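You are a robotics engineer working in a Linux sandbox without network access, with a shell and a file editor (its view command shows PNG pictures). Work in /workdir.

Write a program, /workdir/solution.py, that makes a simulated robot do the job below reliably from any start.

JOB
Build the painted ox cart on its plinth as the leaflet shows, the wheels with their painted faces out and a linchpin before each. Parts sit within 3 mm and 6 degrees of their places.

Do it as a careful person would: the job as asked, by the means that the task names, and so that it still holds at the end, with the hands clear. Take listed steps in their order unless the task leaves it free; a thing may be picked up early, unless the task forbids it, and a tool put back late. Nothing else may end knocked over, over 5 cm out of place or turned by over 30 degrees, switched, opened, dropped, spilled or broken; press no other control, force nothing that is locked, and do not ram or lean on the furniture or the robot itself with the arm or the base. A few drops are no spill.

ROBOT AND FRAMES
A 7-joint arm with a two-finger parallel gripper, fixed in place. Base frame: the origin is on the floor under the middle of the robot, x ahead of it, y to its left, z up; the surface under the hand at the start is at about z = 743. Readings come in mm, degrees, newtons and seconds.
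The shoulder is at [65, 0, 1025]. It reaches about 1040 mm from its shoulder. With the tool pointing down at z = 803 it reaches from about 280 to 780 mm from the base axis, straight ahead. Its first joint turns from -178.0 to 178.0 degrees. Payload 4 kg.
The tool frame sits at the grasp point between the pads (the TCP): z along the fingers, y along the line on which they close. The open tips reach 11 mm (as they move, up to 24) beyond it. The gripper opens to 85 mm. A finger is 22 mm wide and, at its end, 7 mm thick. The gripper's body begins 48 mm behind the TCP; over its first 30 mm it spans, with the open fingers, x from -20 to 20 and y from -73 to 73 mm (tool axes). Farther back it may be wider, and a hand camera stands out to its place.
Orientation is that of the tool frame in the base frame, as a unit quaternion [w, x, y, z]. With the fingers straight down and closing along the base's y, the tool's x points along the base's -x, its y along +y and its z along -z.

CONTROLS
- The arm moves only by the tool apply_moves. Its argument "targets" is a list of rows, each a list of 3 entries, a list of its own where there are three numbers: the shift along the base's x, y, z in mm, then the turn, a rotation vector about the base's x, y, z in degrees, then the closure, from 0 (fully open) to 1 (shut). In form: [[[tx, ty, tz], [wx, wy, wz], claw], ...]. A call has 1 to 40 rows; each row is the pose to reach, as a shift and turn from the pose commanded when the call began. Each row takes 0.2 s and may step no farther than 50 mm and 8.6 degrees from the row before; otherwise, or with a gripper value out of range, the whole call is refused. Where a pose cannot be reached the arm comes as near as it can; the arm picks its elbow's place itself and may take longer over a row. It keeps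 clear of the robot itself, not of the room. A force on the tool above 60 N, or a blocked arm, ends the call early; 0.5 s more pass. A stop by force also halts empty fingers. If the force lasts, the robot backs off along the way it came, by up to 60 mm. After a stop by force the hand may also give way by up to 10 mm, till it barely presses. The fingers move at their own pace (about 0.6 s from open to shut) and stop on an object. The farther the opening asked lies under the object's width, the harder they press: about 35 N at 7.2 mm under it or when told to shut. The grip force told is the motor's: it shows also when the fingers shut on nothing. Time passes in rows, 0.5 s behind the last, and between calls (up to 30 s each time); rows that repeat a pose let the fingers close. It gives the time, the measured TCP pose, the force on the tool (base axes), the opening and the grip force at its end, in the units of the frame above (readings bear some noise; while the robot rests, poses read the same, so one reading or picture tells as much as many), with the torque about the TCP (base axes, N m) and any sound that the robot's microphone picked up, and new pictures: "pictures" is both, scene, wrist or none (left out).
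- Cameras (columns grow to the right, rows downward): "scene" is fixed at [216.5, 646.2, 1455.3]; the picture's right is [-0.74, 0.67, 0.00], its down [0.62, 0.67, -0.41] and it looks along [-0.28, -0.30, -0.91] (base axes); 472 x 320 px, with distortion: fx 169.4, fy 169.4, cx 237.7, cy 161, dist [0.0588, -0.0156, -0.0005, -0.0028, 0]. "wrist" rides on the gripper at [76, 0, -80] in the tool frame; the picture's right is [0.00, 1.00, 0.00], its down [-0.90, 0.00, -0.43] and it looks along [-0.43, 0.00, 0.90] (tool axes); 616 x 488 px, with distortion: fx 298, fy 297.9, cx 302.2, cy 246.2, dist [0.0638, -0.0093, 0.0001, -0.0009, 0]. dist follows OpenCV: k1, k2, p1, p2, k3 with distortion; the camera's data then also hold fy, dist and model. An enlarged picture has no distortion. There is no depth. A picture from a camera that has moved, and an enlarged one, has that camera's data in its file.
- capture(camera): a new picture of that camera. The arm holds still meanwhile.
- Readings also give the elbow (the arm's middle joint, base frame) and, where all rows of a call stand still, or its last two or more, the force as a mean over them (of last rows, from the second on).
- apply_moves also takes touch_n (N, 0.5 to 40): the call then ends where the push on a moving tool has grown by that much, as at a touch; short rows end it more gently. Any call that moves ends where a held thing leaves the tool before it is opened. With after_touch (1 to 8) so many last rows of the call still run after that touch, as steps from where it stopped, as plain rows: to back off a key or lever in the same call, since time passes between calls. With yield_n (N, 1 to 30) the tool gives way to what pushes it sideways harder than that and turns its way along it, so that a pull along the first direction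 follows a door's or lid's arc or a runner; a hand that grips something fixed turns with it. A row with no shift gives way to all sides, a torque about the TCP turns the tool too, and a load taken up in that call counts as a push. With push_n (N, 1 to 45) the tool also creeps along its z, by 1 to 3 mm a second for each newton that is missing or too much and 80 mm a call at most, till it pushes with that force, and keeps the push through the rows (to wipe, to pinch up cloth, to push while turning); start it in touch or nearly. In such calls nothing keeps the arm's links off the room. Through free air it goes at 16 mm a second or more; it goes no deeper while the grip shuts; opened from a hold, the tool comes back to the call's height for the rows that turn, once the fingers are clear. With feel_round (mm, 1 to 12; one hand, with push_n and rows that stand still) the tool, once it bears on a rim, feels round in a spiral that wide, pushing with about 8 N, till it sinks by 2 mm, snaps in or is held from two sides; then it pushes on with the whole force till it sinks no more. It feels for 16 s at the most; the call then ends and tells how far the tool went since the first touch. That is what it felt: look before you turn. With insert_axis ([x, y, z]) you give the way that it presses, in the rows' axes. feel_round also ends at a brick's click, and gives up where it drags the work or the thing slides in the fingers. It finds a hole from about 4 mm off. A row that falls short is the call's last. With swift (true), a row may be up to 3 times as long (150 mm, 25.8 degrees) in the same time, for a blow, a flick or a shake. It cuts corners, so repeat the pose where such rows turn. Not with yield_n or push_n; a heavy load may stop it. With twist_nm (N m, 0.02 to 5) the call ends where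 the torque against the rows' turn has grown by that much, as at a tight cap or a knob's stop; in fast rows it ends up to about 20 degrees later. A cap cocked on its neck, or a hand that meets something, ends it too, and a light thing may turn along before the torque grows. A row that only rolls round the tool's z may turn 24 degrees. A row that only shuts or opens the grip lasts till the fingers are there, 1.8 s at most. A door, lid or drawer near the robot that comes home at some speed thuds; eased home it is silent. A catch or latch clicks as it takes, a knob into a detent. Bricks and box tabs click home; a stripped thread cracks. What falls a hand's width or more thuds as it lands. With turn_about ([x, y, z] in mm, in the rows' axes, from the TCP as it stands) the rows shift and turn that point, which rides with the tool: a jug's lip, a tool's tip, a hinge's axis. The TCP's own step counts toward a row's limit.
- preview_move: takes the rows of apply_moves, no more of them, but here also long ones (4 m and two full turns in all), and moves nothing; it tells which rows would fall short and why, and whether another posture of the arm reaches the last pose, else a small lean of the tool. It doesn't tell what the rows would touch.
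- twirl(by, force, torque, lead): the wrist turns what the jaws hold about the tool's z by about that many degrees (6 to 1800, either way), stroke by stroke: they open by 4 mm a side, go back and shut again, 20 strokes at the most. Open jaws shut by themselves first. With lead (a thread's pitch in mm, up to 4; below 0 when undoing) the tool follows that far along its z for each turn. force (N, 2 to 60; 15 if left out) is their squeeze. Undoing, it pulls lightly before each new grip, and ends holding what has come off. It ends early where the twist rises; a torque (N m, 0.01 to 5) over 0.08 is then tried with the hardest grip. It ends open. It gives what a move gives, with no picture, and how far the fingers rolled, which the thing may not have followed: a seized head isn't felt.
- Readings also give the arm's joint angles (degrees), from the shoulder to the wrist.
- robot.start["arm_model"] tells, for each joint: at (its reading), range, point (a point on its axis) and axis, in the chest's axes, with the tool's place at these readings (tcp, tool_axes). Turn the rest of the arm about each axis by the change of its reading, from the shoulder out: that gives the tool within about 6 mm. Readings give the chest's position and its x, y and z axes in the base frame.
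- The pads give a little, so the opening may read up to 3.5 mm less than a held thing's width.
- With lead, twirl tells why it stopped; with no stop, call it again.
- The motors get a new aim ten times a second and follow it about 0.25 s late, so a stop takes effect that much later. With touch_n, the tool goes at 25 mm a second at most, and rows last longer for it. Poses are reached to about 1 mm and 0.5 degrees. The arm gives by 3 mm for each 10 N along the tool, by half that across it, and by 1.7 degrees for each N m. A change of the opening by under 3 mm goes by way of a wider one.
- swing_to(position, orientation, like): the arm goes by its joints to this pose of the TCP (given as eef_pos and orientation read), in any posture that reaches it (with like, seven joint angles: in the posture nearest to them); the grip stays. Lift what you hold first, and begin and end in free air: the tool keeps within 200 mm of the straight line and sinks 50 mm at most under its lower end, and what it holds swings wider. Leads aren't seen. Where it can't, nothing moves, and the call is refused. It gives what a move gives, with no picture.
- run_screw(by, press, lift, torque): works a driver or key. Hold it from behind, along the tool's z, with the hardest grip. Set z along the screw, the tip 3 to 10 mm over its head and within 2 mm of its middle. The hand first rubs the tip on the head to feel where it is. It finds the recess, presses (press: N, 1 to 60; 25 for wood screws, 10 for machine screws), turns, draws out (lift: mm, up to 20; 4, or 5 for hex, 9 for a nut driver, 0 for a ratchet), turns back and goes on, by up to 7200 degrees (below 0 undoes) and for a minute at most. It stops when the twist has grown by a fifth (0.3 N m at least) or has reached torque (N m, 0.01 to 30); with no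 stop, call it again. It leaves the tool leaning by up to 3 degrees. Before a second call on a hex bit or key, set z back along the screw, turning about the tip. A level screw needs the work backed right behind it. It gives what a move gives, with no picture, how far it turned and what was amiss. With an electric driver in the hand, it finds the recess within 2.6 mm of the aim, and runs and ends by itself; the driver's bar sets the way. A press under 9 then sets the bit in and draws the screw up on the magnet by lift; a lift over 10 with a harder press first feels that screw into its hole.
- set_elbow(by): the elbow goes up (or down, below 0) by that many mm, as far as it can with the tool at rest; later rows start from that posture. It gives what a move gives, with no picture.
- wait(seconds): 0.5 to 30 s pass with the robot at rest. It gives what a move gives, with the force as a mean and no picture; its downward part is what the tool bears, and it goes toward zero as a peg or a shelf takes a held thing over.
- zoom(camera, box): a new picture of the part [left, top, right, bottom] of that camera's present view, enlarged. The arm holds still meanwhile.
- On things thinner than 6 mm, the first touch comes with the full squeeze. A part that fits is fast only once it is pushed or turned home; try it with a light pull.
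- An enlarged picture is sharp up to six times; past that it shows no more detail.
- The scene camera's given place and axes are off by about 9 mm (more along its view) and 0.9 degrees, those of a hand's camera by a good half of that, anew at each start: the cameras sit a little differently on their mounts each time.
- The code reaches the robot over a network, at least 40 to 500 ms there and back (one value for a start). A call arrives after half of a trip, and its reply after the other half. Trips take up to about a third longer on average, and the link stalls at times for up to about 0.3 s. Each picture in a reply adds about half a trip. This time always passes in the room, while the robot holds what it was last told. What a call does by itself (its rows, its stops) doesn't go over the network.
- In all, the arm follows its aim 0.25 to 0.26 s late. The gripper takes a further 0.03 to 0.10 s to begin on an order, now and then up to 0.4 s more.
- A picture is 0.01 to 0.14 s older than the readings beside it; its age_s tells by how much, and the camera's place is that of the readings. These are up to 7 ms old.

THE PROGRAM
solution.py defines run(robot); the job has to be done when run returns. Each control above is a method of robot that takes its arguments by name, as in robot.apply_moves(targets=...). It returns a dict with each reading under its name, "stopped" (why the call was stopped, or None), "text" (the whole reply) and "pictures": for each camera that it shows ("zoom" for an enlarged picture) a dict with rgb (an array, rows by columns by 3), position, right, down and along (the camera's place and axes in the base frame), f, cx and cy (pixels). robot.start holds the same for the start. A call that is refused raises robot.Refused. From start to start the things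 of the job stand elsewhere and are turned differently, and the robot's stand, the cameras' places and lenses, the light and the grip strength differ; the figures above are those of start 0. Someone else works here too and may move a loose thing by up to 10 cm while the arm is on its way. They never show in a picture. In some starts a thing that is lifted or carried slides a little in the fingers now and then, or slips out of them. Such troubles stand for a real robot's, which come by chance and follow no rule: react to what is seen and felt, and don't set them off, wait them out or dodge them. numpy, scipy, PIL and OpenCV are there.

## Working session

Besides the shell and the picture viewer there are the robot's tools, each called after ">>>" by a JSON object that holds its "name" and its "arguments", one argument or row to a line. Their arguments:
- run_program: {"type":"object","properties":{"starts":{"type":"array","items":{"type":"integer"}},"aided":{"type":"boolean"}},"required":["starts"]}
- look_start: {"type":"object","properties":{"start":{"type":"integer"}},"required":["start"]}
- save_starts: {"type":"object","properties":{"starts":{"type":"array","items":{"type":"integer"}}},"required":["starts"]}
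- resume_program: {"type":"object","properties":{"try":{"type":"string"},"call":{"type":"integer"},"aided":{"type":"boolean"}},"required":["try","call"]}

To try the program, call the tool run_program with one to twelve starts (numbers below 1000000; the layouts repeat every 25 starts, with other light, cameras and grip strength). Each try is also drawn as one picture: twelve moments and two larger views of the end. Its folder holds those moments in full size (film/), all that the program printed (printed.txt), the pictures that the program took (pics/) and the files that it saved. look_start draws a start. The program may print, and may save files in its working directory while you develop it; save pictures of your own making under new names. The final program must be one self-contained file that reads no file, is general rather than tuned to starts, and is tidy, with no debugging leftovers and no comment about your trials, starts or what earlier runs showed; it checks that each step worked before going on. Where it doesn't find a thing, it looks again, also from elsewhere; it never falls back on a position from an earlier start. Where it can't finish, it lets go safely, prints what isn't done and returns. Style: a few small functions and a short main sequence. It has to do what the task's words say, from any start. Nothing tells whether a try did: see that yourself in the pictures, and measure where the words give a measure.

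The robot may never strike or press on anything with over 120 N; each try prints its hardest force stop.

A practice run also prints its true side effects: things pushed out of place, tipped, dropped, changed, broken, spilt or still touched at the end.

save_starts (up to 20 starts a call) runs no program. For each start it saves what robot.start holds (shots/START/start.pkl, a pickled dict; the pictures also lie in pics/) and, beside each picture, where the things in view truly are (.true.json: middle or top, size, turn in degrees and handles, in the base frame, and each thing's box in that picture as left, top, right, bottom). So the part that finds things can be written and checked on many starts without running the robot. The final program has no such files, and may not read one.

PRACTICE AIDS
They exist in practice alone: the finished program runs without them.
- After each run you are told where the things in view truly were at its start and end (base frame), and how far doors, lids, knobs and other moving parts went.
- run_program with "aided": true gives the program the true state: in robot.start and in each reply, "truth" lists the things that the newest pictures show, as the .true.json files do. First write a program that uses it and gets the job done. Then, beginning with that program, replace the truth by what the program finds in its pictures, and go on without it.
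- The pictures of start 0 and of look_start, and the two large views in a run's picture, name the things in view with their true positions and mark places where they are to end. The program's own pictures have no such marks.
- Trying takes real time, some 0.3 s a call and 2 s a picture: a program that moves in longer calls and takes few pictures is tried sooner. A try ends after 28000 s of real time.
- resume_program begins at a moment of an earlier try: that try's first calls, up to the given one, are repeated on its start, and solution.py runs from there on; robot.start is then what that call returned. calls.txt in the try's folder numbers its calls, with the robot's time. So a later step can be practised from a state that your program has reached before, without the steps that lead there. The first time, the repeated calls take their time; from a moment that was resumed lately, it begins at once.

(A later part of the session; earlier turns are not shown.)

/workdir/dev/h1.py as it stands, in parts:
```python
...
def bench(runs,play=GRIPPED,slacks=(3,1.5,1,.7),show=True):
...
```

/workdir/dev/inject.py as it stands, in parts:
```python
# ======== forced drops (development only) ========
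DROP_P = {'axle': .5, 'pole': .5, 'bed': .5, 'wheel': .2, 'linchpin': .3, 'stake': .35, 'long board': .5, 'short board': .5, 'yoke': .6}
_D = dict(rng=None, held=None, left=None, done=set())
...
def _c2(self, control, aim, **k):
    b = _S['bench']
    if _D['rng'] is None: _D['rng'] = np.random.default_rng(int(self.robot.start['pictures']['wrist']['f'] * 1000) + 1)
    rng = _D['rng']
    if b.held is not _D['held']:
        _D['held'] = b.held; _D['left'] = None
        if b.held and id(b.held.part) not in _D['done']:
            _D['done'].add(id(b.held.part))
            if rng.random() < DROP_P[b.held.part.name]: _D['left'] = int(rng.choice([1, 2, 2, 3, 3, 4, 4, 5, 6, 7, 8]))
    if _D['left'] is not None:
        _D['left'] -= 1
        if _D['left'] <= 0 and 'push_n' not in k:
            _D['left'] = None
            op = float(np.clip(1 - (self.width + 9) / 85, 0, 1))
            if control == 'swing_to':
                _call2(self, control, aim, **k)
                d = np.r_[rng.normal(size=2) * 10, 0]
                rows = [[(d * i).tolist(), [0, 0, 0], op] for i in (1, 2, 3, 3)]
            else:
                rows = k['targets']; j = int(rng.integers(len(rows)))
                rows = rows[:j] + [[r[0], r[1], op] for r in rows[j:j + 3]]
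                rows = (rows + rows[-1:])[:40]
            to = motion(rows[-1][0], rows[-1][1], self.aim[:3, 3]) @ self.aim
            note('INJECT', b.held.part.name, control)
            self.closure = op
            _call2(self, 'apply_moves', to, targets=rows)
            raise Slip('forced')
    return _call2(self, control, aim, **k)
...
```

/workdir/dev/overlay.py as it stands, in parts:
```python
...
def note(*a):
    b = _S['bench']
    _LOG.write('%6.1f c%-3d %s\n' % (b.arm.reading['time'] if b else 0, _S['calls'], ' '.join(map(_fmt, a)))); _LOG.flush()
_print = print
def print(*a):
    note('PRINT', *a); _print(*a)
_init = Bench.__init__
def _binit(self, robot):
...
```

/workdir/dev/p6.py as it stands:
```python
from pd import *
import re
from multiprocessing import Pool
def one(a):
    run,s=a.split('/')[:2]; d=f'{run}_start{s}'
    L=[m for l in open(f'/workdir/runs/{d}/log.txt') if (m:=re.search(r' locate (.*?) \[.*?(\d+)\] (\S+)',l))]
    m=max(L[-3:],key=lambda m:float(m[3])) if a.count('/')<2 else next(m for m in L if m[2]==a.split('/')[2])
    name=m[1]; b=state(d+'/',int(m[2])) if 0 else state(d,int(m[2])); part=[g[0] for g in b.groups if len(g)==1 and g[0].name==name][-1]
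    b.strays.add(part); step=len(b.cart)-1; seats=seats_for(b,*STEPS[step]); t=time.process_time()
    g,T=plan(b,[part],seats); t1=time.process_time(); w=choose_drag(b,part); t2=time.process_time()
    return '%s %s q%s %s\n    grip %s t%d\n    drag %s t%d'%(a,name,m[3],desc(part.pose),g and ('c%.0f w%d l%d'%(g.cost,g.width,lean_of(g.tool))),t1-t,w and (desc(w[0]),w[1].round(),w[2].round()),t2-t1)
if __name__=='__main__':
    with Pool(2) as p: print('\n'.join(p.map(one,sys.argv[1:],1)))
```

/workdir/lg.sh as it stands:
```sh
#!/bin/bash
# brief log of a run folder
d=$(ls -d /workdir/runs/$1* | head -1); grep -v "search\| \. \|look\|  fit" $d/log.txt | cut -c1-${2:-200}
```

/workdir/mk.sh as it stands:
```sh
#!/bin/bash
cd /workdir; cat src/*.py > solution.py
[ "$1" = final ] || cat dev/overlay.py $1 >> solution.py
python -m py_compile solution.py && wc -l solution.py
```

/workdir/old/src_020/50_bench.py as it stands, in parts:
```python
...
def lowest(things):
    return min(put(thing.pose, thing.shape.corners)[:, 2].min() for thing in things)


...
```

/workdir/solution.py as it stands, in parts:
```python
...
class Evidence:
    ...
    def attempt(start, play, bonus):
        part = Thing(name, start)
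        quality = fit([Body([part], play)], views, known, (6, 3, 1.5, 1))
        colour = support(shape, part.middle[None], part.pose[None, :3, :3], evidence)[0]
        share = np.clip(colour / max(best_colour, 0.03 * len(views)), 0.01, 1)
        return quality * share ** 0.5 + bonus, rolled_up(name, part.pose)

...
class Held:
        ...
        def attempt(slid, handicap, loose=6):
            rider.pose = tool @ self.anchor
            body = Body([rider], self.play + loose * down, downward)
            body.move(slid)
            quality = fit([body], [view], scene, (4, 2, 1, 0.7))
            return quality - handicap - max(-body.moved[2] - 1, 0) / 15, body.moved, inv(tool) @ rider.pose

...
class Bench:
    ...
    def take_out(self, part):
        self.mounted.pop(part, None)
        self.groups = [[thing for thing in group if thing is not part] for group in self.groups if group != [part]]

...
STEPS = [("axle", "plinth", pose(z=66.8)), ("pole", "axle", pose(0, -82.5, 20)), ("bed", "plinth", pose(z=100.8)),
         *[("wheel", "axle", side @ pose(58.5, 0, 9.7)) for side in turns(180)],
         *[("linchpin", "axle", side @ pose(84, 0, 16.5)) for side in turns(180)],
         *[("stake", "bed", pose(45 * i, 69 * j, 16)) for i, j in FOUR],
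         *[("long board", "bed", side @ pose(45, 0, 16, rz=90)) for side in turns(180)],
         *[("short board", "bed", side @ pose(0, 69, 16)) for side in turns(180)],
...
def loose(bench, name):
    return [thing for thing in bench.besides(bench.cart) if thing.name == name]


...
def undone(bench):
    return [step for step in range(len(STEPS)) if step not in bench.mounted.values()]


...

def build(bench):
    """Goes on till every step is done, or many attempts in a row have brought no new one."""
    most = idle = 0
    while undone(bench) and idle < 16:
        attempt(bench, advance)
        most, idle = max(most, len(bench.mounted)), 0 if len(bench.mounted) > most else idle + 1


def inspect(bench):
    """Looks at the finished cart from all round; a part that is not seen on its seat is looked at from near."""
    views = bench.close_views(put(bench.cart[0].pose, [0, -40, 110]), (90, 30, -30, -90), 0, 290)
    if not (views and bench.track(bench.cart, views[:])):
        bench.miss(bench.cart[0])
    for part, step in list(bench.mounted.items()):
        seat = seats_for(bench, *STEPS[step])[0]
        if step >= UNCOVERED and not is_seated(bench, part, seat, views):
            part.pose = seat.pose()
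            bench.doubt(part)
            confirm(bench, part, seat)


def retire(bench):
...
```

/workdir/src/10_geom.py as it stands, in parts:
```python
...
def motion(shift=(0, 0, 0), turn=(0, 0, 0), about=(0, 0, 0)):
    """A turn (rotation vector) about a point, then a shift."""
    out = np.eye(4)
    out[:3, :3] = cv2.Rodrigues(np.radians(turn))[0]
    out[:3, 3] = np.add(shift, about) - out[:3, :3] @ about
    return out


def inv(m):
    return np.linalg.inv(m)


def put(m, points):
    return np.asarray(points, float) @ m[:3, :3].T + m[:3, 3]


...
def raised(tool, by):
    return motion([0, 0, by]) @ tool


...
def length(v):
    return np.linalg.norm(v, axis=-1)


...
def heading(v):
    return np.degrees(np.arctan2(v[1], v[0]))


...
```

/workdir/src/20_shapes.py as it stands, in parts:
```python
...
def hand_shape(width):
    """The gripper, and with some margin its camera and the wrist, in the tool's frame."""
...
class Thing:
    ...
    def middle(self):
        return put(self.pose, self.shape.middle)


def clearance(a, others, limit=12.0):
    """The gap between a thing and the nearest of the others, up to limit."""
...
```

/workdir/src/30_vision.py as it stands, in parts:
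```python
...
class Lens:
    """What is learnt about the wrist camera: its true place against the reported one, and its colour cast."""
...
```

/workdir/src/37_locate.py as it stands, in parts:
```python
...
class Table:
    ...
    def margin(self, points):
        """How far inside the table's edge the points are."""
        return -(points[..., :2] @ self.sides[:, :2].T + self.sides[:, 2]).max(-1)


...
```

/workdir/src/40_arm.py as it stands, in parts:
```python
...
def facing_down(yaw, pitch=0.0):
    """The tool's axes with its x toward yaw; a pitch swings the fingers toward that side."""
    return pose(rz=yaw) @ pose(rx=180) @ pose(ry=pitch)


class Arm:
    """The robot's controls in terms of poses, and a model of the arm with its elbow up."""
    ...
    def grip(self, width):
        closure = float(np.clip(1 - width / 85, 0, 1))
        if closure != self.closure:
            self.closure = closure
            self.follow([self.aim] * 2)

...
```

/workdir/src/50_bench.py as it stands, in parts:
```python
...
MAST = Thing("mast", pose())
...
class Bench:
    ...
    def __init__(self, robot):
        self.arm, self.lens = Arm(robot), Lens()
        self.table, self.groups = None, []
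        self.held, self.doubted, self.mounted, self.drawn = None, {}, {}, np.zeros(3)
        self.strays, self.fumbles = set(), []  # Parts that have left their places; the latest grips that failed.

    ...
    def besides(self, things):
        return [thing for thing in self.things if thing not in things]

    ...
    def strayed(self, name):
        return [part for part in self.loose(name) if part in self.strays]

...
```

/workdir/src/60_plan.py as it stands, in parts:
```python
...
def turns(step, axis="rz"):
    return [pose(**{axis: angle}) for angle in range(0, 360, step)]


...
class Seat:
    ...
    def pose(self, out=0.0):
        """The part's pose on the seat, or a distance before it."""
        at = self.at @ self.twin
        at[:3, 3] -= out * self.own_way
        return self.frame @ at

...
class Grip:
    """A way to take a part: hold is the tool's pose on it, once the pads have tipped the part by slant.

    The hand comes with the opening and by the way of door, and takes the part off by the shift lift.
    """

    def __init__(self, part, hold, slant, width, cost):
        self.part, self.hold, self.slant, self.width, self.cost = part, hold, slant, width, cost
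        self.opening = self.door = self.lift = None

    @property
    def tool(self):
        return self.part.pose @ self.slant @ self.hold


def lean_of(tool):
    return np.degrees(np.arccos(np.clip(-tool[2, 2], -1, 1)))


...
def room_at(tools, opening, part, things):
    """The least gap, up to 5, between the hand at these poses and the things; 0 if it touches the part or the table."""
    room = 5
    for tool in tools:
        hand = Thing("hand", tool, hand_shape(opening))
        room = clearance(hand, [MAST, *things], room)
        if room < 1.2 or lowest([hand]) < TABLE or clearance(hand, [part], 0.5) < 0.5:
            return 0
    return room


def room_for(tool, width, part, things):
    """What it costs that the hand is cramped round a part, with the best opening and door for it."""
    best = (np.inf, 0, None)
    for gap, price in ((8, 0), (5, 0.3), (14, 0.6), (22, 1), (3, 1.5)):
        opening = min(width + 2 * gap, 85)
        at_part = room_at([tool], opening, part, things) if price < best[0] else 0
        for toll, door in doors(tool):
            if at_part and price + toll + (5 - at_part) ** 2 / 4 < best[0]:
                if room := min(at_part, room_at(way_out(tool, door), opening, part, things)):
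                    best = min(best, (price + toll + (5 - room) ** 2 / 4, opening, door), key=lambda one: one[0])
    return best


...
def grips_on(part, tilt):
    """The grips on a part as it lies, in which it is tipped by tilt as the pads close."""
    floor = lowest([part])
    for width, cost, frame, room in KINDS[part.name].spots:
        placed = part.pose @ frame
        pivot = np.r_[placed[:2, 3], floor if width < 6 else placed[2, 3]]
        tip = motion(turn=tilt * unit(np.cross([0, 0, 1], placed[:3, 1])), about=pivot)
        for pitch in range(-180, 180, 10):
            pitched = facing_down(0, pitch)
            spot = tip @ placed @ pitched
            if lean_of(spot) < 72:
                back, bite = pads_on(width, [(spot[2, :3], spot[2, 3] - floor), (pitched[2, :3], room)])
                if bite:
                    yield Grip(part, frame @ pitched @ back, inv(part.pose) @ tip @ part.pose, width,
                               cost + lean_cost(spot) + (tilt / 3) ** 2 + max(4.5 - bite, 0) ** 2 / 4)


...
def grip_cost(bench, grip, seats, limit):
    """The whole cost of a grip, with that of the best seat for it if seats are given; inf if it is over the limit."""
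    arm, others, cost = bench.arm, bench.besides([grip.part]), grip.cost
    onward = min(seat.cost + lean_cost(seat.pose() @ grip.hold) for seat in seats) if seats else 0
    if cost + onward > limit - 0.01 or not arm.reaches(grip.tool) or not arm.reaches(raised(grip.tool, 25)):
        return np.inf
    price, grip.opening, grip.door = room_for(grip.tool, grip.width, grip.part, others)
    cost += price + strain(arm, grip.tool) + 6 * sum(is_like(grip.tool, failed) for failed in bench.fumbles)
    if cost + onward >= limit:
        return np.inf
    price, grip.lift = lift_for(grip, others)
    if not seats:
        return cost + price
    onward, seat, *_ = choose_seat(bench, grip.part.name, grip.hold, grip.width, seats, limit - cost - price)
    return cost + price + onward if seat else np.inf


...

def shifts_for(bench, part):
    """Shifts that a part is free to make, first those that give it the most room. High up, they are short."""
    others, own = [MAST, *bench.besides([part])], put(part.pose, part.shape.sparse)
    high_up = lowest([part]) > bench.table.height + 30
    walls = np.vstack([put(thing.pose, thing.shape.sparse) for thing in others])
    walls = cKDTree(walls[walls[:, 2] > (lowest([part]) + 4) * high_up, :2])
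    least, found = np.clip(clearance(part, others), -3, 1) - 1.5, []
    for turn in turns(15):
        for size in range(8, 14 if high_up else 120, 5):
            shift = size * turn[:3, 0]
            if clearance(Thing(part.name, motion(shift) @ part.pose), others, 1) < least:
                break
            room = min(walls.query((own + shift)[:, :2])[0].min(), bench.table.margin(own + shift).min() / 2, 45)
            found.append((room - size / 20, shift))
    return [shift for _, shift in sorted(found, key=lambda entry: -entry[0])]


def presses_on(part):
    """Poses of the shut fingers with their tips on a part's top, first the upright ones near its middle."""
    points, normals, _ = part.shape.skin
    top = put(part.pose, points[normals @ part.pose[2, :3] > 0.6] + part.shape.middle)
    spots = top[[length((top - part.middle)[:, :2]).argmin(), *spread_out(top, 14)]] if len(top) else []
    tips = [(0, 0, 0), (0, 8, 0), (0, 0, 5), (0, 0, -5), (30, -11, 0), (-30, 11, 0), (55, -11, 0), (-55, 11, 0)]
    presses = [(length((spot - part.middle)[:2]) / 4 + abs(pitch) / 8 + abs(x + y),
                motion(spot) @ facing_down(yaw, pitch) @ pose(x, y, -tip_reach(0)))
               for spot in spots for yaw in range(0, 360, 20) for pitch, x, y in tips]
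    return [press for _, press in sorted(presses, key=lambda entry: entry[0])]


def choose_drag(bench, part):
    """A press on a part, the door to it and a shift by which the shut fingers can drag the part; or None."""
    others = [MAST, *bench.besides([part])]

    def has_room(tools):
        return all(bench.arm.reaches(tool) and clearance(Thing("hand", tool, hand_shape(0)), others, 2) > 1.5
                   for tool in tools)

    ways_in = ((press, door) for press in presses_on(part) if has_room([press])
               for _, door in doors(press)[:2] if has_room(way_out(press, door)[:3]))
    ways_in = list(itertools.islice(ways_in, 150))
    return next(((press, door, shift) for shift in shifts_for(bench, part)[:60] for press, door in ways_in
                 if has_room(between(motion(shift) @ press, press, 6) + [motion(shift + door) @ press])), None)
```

View /workdir/tmp/a.png

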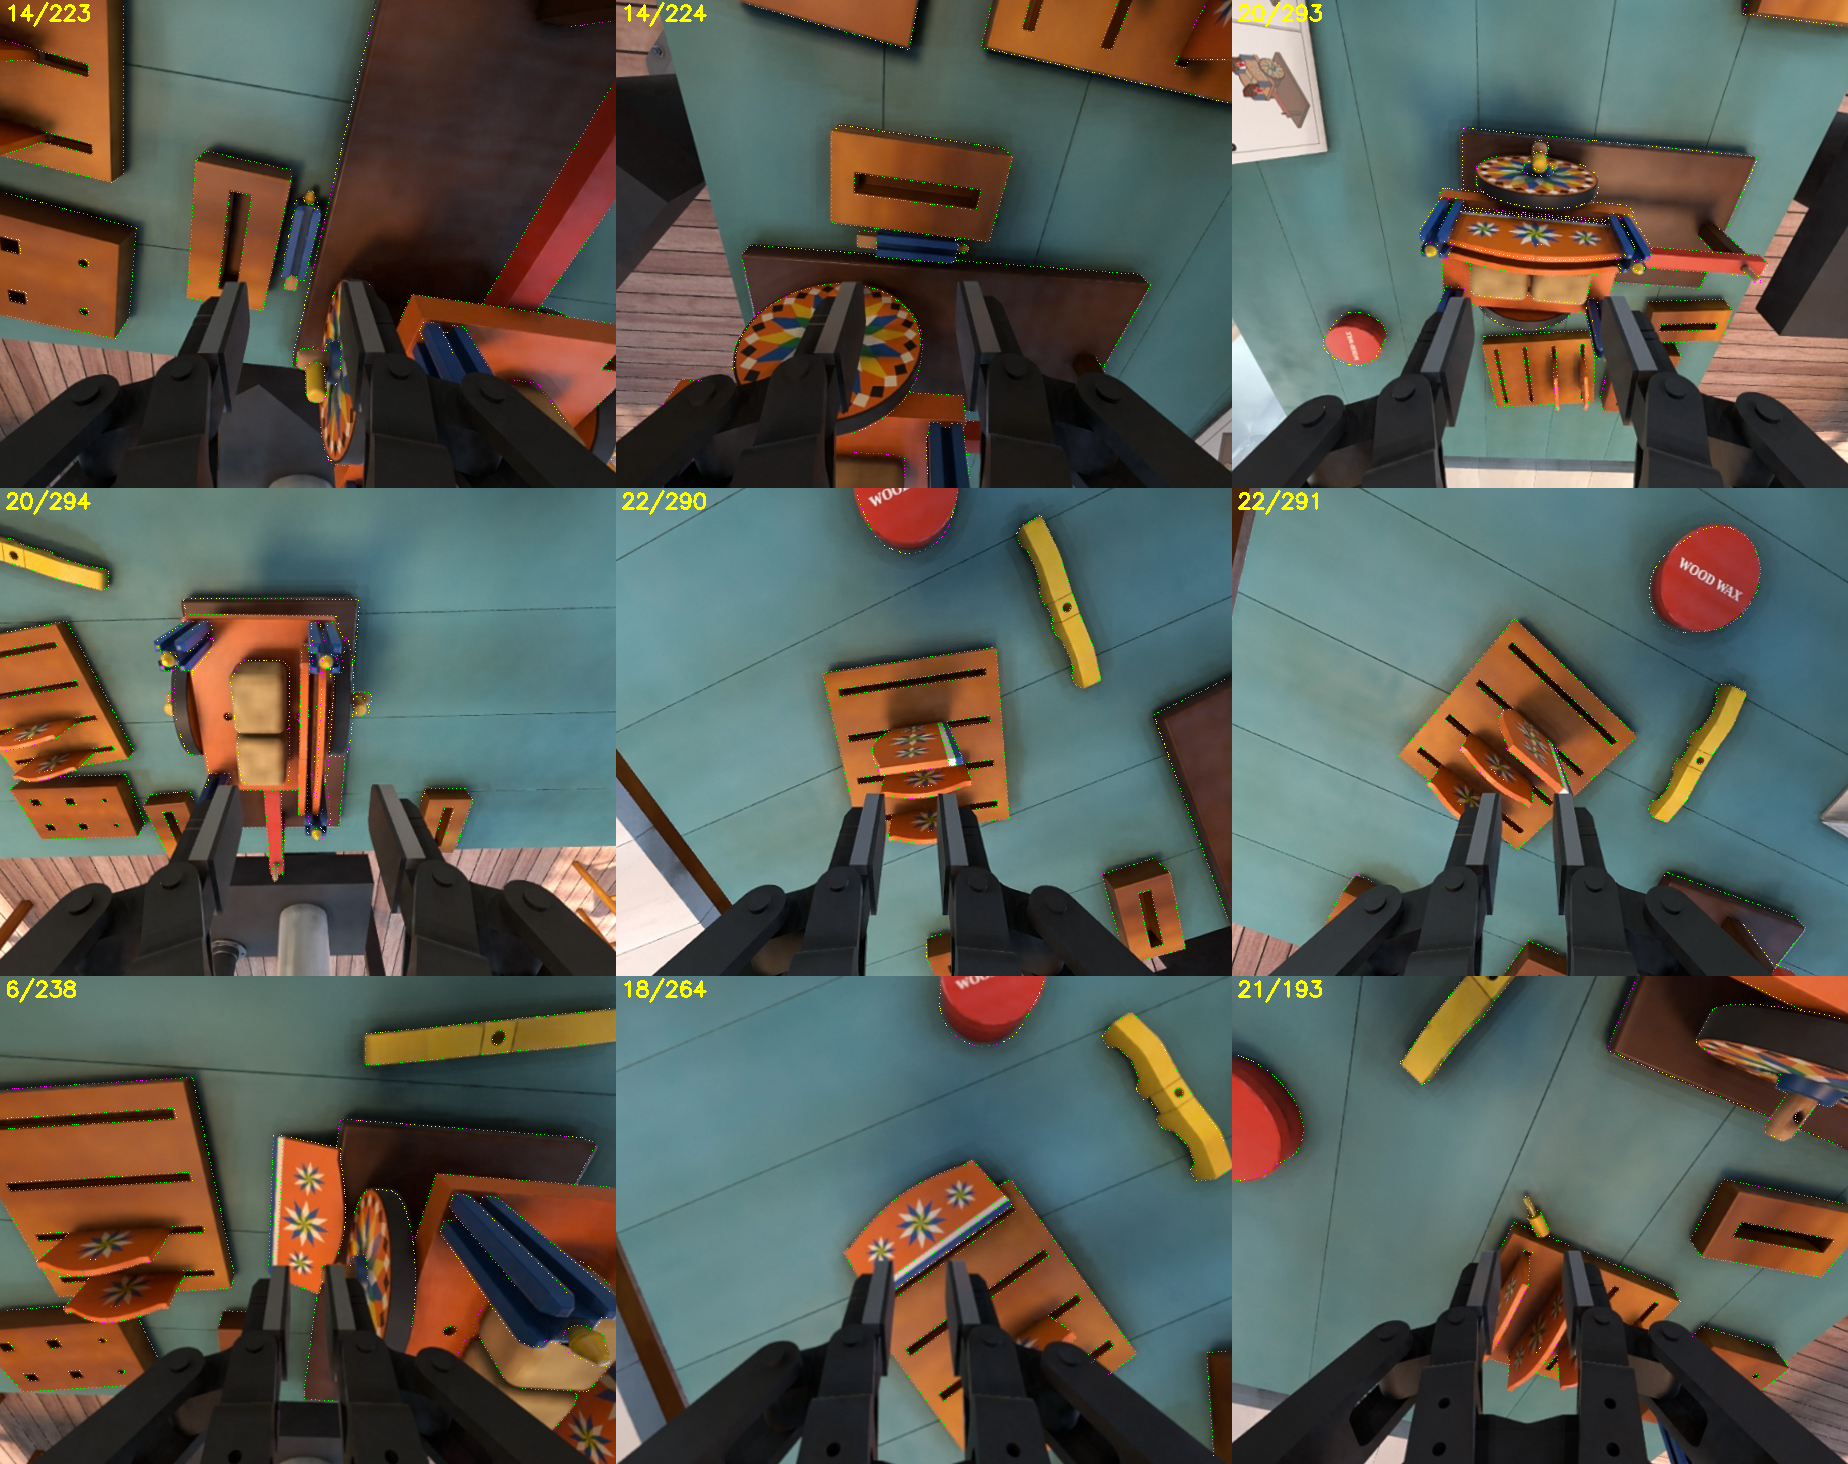

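```bash
cd /workdir && ./lg.sh 024_start20 140 | sed -n '/plan long board/,$p' | grep -v held | head -22; grep -m1 -B7 "did not get hold" runs/024_start20/log.txt | cut -c1-200; echo; ./lg.sh 024_start22 130 | sed -n '/c589/,$p' | grep -v "held\|Looking" | awk 'NR<9 || NR>36' | head -34;  grep -m1 -B7 "did not get hold" runs/024_start22/log.txt | cut -c1-200
```

```text
1220.1 c555 plan long board 0.00 [552.0 310.5 809.9 | 180.0 0.0 -82.1] lean 0.00 5 21 [0.0 0.0 0.0 | 0.0 0.0 0.0] 0
1248.2 c569 INJECT long board apply_moves
1250.2 c570 PRINT Setback: forced.
1250.2 c570 DROPPED long board [562.0 -22.0 931.8 | 0.1 0.0 -2.2]
1250.2 c570 PRINT Looking for the long board.
1270.7 c582 locate long board [150, 151, 152] 0.57 [562.3 -22.6 860.7 | 0.0 -0.0 -2.2] Terr [0.3 0.4 1.5] tilt 0 t5
1287.8 c589 locate long board [153, 154, 155] 0.77 [562.5 -22.8 860.5 | 0.0 0.0 177.9] Terr [0.5 0.2 1.3] tilt 0 t5
1287.8 c589 plan long board 0.00 [595.5 316.6 809.9 | -180.0 0.0 -82.0] lean 0.00 5 21 [0.0 -0.0 0.0 | 0.0 0.0 0.0] 0
1325.3 c602 INJECT long board swing_to
1326.7 c603 PRINT Setback: forced.
1326.7 c603 DROPPED long board [555.3 -30.3 955.0 | 0.1 -0.2 -2.4]
1326.7 c603 PRINT Looking for the long board.
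1347.2 c615 locate long board [158, 159, 160] 0.14 [260.5 373.9 752.4 | -12.5 3.8 -94.0] Terr [-296.   374.4 -107.6] tilt 0 t3
1367.3 c627 locate long board [158, 159, 160, 161, 162, 163, 164, 165] 0.76 [562.7 -2.5 860.5 | 0.0 -0.0 177.8] Terr [-0.3  0.5  1.2] tilt 0
1392.9 c633 locate long board [166, 167, 168] 0.84 [562.7 -2.7 860.4 | 0.0 -0.0 177.7] Terr [-0.3  0.3  1.1] tilt 0 t5
1392.9 c633 plan long board 2.81 [562.5 -6.9 921.5 | -176.0 0.0 -2.3] lean 4.00 5 49 [0.0 0.0 0.0 | -4.0 0.0 0.0] 0
1422.2 c645 PRINT Setback: the fingers did not get hold of the long board.
1422.2 c645 PRINT Looking for the long board.
1443.0 c657 locate long board [171, 172, 173] 0.75 [562.5 -9.1 861.3 | 17.2 0.1 177.6] Terr [-0.1 -0.   1.7] tilt 18 t5
1459.9 c664 locate long board [174, 175, 176] 0.81 [562.6 -9.4 861.0 | 17.4 0.1 177.6] Terr [-0.1 -0.2  1.3] tilt 18 t5
1459.9 c664 plan long board 31.53 [562.6 -7.6 918.4 | 178.6 -0.1 -2.4] lean 1.39 5 49 [0.0 -1.4 -3.5 | -16.0 -0.0 -0.0] 32
1499.1 c675 PRINT Setback: the fingers did not get hold of the long board.
1407.8 c639    . apply (1, [0.1, 0.0, -3.0], 0.42)  [562.6 -8.2 950.0 | -176.1 -0.0 -2.1] e [ 0.3  0.3 -0.1] w48.9 F [-0.3, 0.4, -0.1] 
1408.8 c640    . apply (2, [0.0, 0.0, -3.7], 0.42) {'touch_n': 4.0} [562.7 -8.3 946.4 | -176.1 -0.0 -2.1] e [0.4 0.2 0. ] w48.9 F [0.3, 0.6, 0.4] 
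1411.2 c641    . apply (9, [0.1, 1.7, -24.9], 0.42) {'touch_n': 4.0} [562.0 -7.1 921.2 | -176.1 0.1 -2.1] e [-0.4 -0.3 -0.3] w48.9 F [-0.4, 0.4, -0.4] 
1417.0 c642    . apply (2, [0.0, 0.0, 0.0], 1.0)  [562.5 -14.5 922.6 | -177.4 -0.1 -2.6] e [ 0.1 -7.7  1.1] w15.8 F [-0.1, -9.0, 1.7] 
1419.1 c643    . apply (2, [0.0, 0.0, 0.0], 0.42)  [562.7 -16.8 922.4 | -178.1 -0.1 -2.5] e [  0.3 -10.    0.9] w49.5 F [0.5, -0.6, -0.2] 
1421.1 c644    . apply (7, [-0.1, -1.7, 24.9], 0.42) {'touch_n': 8} [562.5 -9.1 946.8 | -176.3 -0.0 -2.5] e [ 0.2 -0.6  0.4] w49.5 F [-0.6, 0.2, 0.4] 
1422.2 c645    . apply (2, [0.0, 0.0, 28.6], 0.42)  [561.0 -8.4 974.5 | -176.3 -0.0 -2.5] e [-1.3  0.1 -0.5] w49.5 F [-0.9, 0.5, 0.1] 
1422.2 c645 PRINT Setback: the fingers did not get hold of the long board.

1493.9 c589      TEXT time: 1493.9 / eef_pos: [563.1, 58.6, 1037.4] / orientation: [-0.015, 0.895, -0.445, -0.03] / ft_force: [-0.
1493.9 c589 PRINT Setback: forced.
1493.9 c589 DROPPED long board [565.4 55.6 976.4 | 0.0 -6.2 -52.9]
1518.4 c600 locate long board [162, 163, 164] 0.14 [863.8 -86.9 901.6 | -180.0 -0.0 -4.1] Terr [203.8  20.1  97.8] tilt 180 t3
1541.4 c612 locate long board [162, 163, 164, 165, 166, 167, 168, 169] 0.24 [780.3 -365.5 775.8 | -90.0 0.0 177.8] Terr [ 119.1 -2
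1589.5 c631 locate long board [162, 163, 164, 165, 166, 167, 168, 169, 170, 171, 172, 173] 0.63 [658.6 -106.4 805.0 | 180.0 0.0 10
1630.9 c645 locate long board [174, 175, 176] 0.82 [659.1 -106.5 805.0 | -180.0 -0.0 101.6] Terr [-0.9  0.5  1.3] tilt 180 t5
1630.9 c645 plan long board 0.58 [372.6 -33.4 921.9 | -180.0 -0.0 4.7] lean 0.00 5 21 [-0.0 0.0 0.0 | 0.0 0.0 0.0] 0
2340.3 c898 locate long board [229, 230, 231] 0.33 [783.8 -376.4 775.2 | 90.0 0.0 -3.5]  t3
2340.3 c898 PRINT A view is left out: there is no clear way for the hand.
2364.2 c908 locate long board [232, 233] 0.93 [580.5 -220.9 805.0 | -180.0 0.0 87.8]  t2
2364.2 c908 plan long board 53.21 [581.7 -190.5 772.5 | 180.0 -40.0 -92.2] lean 40.00 5 21 [0.0 0.0 0.0 | 0.0 0.0 0.0] 32
2400.6 c916 PRINT Setback: the long board is not where it was.
2430.9 c928 locate long board [236, 237, 238] 0.20 [783.1 -407.9 795.8 | -87.3 -18.1 24.0]  t3
2455.0 c940 locate long board [236, 237, 238, 239, 240, 241, 242, 243] 0.40 [782.6 -374.6 778.1 | 90.0 0.0 -2.6]  t7
2455.0 c940 PRINT A view is left out: there is no clear way for the hand.
2481.6 c949 locate long board [244, 245] 0.93 [580.3 -220.8 805.0 | 180.0 0.0 -92.2]  t2
2481.6 c949 plan long board 53.21 [579.1 -251.2 772.5 | -180.0 -40.0 87.8] lean 40.00 5 21 [0.0 0.0 0.0 | -0.0 0.0 0.0] 32
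2505.5 c954 PRINT Setback: the long board is not where it was.
2537.5 c967 locate long board [247, 248, 249] 0.31 [782.5 -354.3 775.9 | 56.6 -22.7 6.4]  t3
2566.0 c979 locate long board [250, 251, 252] 0.76 [579.9 -221.2 805.0 | -180.0 -0.0 88.7]  t4
2566.0 c979 plan long board 53.21 [580.6 -188.8 770.5 | 180.0 -50.0 -91.3] lean 50.00 5 21 [0.0 0.0 0.0 | -0.0 0.0 0.0] 32
2665.7 c1005      TEXT time: 2665.7 / eef_pos: [684.8, 318.1, 843.7] / orientation: [0.274, -0.565, 0.749, 0.21] / ft_force: [-2.6
2665.7 c1006 gap 12.11 -0.13 [-0.1 0.4 2.7 | -0.1 -0.1 0.8] [ 0.02  0.11 -0.34 -0.59  0.48  0.29] True
2699.6 c1019 confirm 0.22 [-0.4 1.7 3.5 | 1.9 0.5 0.0] long board
2736.8 c1035 locate long board [263, 264, 265] 0.45 [420.0 593.5 766.6 | 50.0 19.9 21.8] Terr [-252.   262.1  -26.8] tilt 90 t3
2770.5 c1051 locate long board [266, 267, 268] 0.06 [584.1 339.5 834.7 | 174.5 -90.0 0.0] Terr [-72.2  24.6  22.7] tilt 90 t3
2795.5 c1064 locate long board [263, 264, 265, 269, 270, 271, 272, 273] 0.68 [678.0 282.7 811.7 | -92.0 -86.7 -13.9] Terr [-0.6  0
2831.9 c1079 locate long board [274, 275, 276] 0.52 [678.1 282.9 813.3 | -93.0 -86.5 -13.3] Terr [-0.3  0.4  1.2] tilt 90 t3
2831.9 c1079 plan long board 41.78 [663.1 337.2 864.6 | -167.3 -9.9 -108.5] lean 16.08 5 21 [-4.2 -17.3 0.0 | -0.0 -0.0 -16.0] 24
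2880.4 c1094 PRINT Setback: the fingers did not get hold of the long board.
2923.6 c1112 locate long board [279, 280, 281] 0.41 [432.4 580.5 764.8 | 39.8 20.3 21.2] Terr [-239.9  253.1  -25. ] tilt 90 t4
2958.6 c1128 locate long board [282, 283, 284] 0.11 [454.7 610.5 807.1 | -179.9 90.0 0.0] Terr [-263.1  298.5   -4.9] tilt 90 t3
2984.7 c1141 locate long board [279, 280, 281, 285, 286, 287, 288, 289] 0.70 [678.0 282.8 812.1 | -91.1 -86.7 -14.7] Terr [-0.6  0
2868.6 c1088    . apply (1, [-1.3, 0.0, -3.0], 0.75)  [656.6 339.5 911.2 | -167.3 -9.9 -108.3] e [0.1 0.1 0.4] w20.8 F [0.2, -0.9, 0.2] 
2871.1 c1089    . apply (8, [0.0, 0.0, -21.8], 0.75) {'touch_n': 4.0} [656.4 340.4 889.3 | -167.3 -10.0 -108.3] e [-0.1  1.   0.3] w20.8 F [-0.5, 0.1, 0.5] 
2873.8 c1090    . apply (9, [5.2, -1.5, -24.4], 0.75) {'touch_n': 4.0} [661.5 337.9 863.7 | -167.3 -10.0 -108.4] e [-0.2  0.  -0.9] w20.8 F [0.2, 0.7, -0.6] 
2875.2 c1091    . apply (2, [0.0, 0.0, 0.0], 1.0)  [661.7 338.2 864.3 | -167.3 -10.0 -108.4] e [ 0.   0.3 -0.3] w0.1 F [-0.4, -0.4, 0.6] 
2876.7 c1092    . apply (2, [0.0, 0.0, 0.0], 0.75)  [661.7 338.2 864.3 | -167.3 -10.0 -108.4] e [ 0.   0.3 -0.3] w20.7 F [-0.4, -0.1, -0.5] 
2879.0 c1093    . apply (7, [-5.2, 1.5, 24.4], 0.75) {'touch_n': 8} [657.2 339.4 889.4 | -167.3 -9.9 -108.4] e [0.7 0.  0.4] w20.7 F [-0.4, 0.4, -0.1] 
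2880.4 c1094    . apply (3, [0.0, 0.0, 46.8], 0.75)  [655.7 338.7 936.0 | -167.3 -9.9 -108.4] e [-0.8 -0.7  0.2] w20.7 F [0.1, 0.4, -0.3] 
2880.4 c1094 PRINT Setback: the fingers did not get hold of the long board.
```

```bash
cd /workdir && python - <<'E'
p='src/60_plan.py'; s=open(p).read()
s=s.replace('''    """A way to take a part: hold is the tool's pose on it, once the pads have tipped the part by slant.

    The hand comes with the opening and by the way of door, and takes the part off by the shift lift.
    """

    def __init__(self, part, hold, slant, width, cost):
        self.part, self.hold, self.slant, self.width, self.cost = part, hold, slant, width, cost
''','''    """A way to take a part: hold is the tool's pose on it, once the pads have tipped the part by slant.

    Till then the part is off their middle by skew. The hand comes with the opening and by the way of door, and takes
    the part off by the shift lift.
    """

    def __init__(self, part, hold, slant, skew, width, cost):
        self.part, self.hold, self.slant, self.skew, self.width, self.cost = part, hold, slant, skew, width, cost
''')
s=s.replace('''def room_for(tool, width, part, things):
    """What it costs that the hand is cramped round a part, with the best opening and door for it."""
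    best = (np.inf, 0, None)
    for gap, price in ((8, 0), (5, 0.3), (14, 0.6), (22, 1), (3, 1.5)):
        opening = min(width + 2 * gap, 85)
''','''def room_for(tool, width, part, things, skew=0):
    """What it costs that the hand is cramped round a part, with the best opening and door for it."""
    best = (np.inf, 0, None)
    if clearance(Thing("hand", tool, hand_shape(width)), things, 1) < 0:
        return best
    for gap, price in ((8, 0), (5, 0.3), (14, 0.6), (22, 1), (3, 1.5)):
        opening = min(width + 2 * (gap + skew), 85)
''')
s=s.replace('''        for pitch in range(-180, 180, 10):
            pitched = facing_down(0, pitch)
''','''        skew = round(length((tip @ placed - placed)[:3, 3]))
        for pitch in range(-180, 180, 10 if skew < 20 else 360):
            pitched = facing_down(0, pitch)
''') if 0 else s
s=s.replace('''        for pitch in range(-180, 180, 10):
            pitched = facing_down(0, pitch)
            spot = tip @ placed @ pitched
            if lean_of(spot) < 72:
''','''        skew = round(length((tip @ placed - placed)[:3, 3]))
        for pitch in range(-180, 180, 10):
            pitched = facing_down(0, pitch)
            spot = tip @ placed @ pitched
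            if lean_of(spot) < 72 and skew < 18:
''')
s=s.replace("inv(part.pose) @ tip @ part.pose, width,","inv(part.pose) @ tip @ part.pose, skew, width,")
s=s.replace("room_for(grip.tool, grip.width, grip.part, others)","room_for(grip.tool, grip.width, grip.part, others, grip.skew)")
s=s.replace('''def shifts_for(bench, part):''','''def bearings(bench, part, step):
    """Headings all round, first those that run along or across the things nearest to a part."""
    near = sorted(bench.besides([part]), key=lambda thing: clearance(part, [thing], 30))[:2]
    return [heading(thing.pose[:3, 0]) + turn for thing in near for turn in (0, 90, 180, 270)] + [*range(0, 360, step)]


def shifts_for(bench, part):''')
s=s.replace('''    for turn in turns(15):
        for size in range(8, 14 if high_up else 120, 5):
            shift = size * turn[:3, 0]
''','''    for yaw in bearings(bench, part, 15):
        for size in range(8, 14 if high_up else 120, 5):
            shift = put(pose(rz=yaw), [size, 0, 0])
''')
s=s.replace("def presses_on(part):","def presses_on(part, yaws):").replace("for yaw in range(0, 360, 20) for pitch, x, y in tips","for yaw in yaws for pitch, x, y in tips")
s=s.replace("presses_on(part) if has_room([press])","presses_on(part, bearings(bench, part, 30)) if has_room([press])")
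s=s.replace('''clearance(Thing("hand", tool, hand_shape(0)), others, 2) > 1.5
                   for tool in tools)''','''
                   clearance(Thing("hand", raised(tool, 1), hand_shape(0)), others, 2) > 0.8 for tool in tools)''').replace("and \n                   clearance","and\n                   clearance")
open(p,'w').write(s)
E
cd dev; export OMP_NUM_THREADS=1; python p6.py 024/14 024/20/168 024/20/176 024/22 024/18 024/6 2>/dev/null
```

```text
024/14 stake q0.96   282.1   315.1  752.5 | -137.0  -90.0    0.0
    grip None t1
    drag ('  317.9   349.5  772.3 |  180.0   30.0   43.8', array([-0.,  0., 25.]), array([6., 6., 0.])) t4
024/20/168 long board q0.84   562.7    -2.7  860.4 |    0.0   -0.0  177.7
    grip c3 w5 l0 t0
    drag ('  560.8    -4.0  945.8 | -180.0    0.0  -92.1', array([ 0., -0., 25.]), array([13., -3.,  0.])) t1
024/20/176 long board q0.81   562.6    -9.4  861.0 |   17.4    0.1  177.6
    grip None t8
    drag ('  561.4     7.7  944.0 | -180.0    0.0  -92.1', array([ 0., -0., 25.]), array([-8.,  0.,  0.])) t0
024/22 long board q0.70   678.0   282.8  812.1 |  -91.1  -86.7  -14.7
    grip c49 w5 l10 t12
    drag None t1
024/18 long board q0.96   266.4   698.8  773.4 | -115.5    0.1  -32.1
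    grip None t5
    drag ('  276.0   726.0  767.7 |  180.0  -30.0   58.1', array([-0.,  0., 25.]), array([33., 54.,  0.])) t1
024/6 long board q0.92   519.8    57.2  745.7 |   64.0    0.5   -1.3
    grip None t15
    drag ('  515.9    57.3  772.6 |  180.0    0.0   89.0', array([-0.,  0., 25.]), array([99., 27.,  0.])) t4
```

```bash
cd /workdir && python - <<'E'
p='src/60_plan.py'; s=open(p).read()
a=s.index("def shifts_for(bench, part):"); b=s.index("def presses_on(part")
s=s[:a]+'''def shifts_for(bench, part):
    """Shifts that a part is free to make, first those that give it the most room; ties are broken by chance.

    A part that is high up only gets a nudge, which may tip it, so its upper half alone counts.
    """
    others, high_up = [MAST, *bench.besides([part])], lowest([part]) > bench.table.height + 30
    own, *walls = (put(thing.pose, thing.shape.sparse) for thing in [part, *others])
    own, walls = (points[points[:, 2] > (part.middle[2] - 3) * high_up, :2] for points in (own, np.vstack(walls)))
    walls, least, found = cKDTree(walls), np.clip(clearance(part, others), -3, 1) - 1.5, []
    for yaw in bearings(bench, part, 15):
        chance = bench.rng.random()
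        for size in range(9, 15 if high_up else 130, 5):
            shift = put(pose(rz=yaw), [size, 0, 0])
            if not high_up and clearance(Thing(part.name, motion(shift) @ part.pose), others, 1) < least:
                break
            room = np.sqrt(np.minimum(walls.query(own + shift[:2])[0], 45)).mean()
            to_edge = bench.table.margin(own + shift[:2]).min()
            found.append((room - size / 250 - max(30 - to_edge, 0) / 15 + 0.2 * chance, shift))
    return [shift for _, shift in sorted(found, key=lambda entry: -entry[0])]


'''+s[b:]
open(p,'w').write(s)
p='src/50_bench.py'; s=open(p).read()
s=s.replace("self.arm, self.lens = Arm(robot), Lens()","self.arm, self.lens, self.rng = Arm(robot), Lens(), np.random.default_rng(0)")
open(p,'w').write(s)
E
cd dev; export OMP_NUM_THREADS=1; python p6.py 024/14 024/20/176 024/21 024/18 024/6 024/23 2>/dev/null | grep -v grip
```

```text
024/14 stake q0.96   282.1   315.1  752.5 | -137.0  -90.0    0.0
    drag ('  318.6   348.7  772.3 |  180.0   30.0   41.2', array([11., 10., 26.]), array([77., 77.,  0.])) t4
024/20/176 long board q0.81   562.6    -9.4  861.0 |   17.4    0.1  177.6
    drag ('  561.4     7.7  944.0 | -180.0    0.0  -92.1', array([ 0., -0., 25.]), array([ 7., 12.,  0.])) t0
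024/21 linchpin q1.02   363.8   619.9  749.9 |  177.7   90.0    0.0
    drag ('  361.8   620.3  779.8 |  180.0   -0.0  -47.6', array([ 0.,  0., 25.]), array([ 13., -47.,   0.])) t1
024/18 long board q0.96   266.4   698.8  773.4 | -115.5    0.1  -32.1
    drag ('  276.0   726.0  767.7 |  180.0  -30.0   58.1', array([-0.,  0., 25.]), array([30., 51.,  0.])) t1
024/6 long board q0.92   519.8    57.2  745.7 |   64.0    0.5   -1.3
    drag ('  515.9    57.3  772.6 |  180.0    0.0   89.0', array([-0.,  0., 25.]), array([125.,  33.,   0.])) t4
024/23 long board q0.94   524.4     8.9  744.5 |   62.0    0.2    3.6
    drag ('  520.6     8.8  771.3 |  180.0    0.0   93.6', array([-0., -0., 25.]), array([81., 47.,  0.])) t4
```

```bash
cd /workdir && python - <<'E'
p='dev/overlay.py'; s=open(p).read()
s=s.replace("    note('PRINT', *a); _print(*a)","    note('PRINT', *a)\n    if str(a[0]).startswith(('Not done', 'The ox')): _print(*a)")
open(p,'w').write(s)
p='dev/inject.py'; s=open(p).read()
s=s.replace("DROP_P = {'axle': .5, 'pole': .5, 'bed': .5, 'wheel': .2, 'linchpin': .3, 'stake': .35, 'long board': .5, 'short board': .5, 'yoke': .6}","DROP_P = {'axle': .4, 'pole': .4, 'bed': .1, 'wheel': .55, 'linchpin': .35, 'stake': .15, 'long board': .7, 'short board': .7, 'yoke': .7}")
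s=s.replace("np.random.default_rng(int(self.robot.start['pictures']['wrist']['f'] * 1000) + 1)","np.random.default_rng(int(self.robot.start['pictures']['wrist']['rgb'].sum()))")
s+='''
def build(bench):
    while undone(bench):
        step = undone(bench)[0]; n = 0; name = STEPS[step][0]
        while undone(bench) and step == undone(bench)[0] and n < 15:
            attempt(bench, advance); n += 1
            if sum('not found' in m for m in _D.get('msgs', [])[-4:]) > 1: break
        if step in undone(bench):
            note('SKIP', step, name); _D['skip'] = 1; _D['msgs'] = []; _print('skip', name)
            if step < 3: return
            if bench.held: attempt(bench, set_down)
            bench.doubted.clear(); bench.fumbles.clear()
            for p in bench.strayed(name)[:1] or bench.loose(name)[:1]: bench.take_out(p)
            bench.mounted[Thing(name, pose(z=-1000))] = step
_inspect = inspect
def inspect(bench):
    if not _D.get('skip'): _inspect(bench)
_print2 = print
def print(*a):
    _D.setdefault('msgs', []).append(str(a[0])); _print2(*a)
'''
open(p,'w').write(s)
E
./mk.sh dev/inject.py && python -m pyflakes solution.py 2>/dev/null | head
```

```text
2063 solution.py
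```

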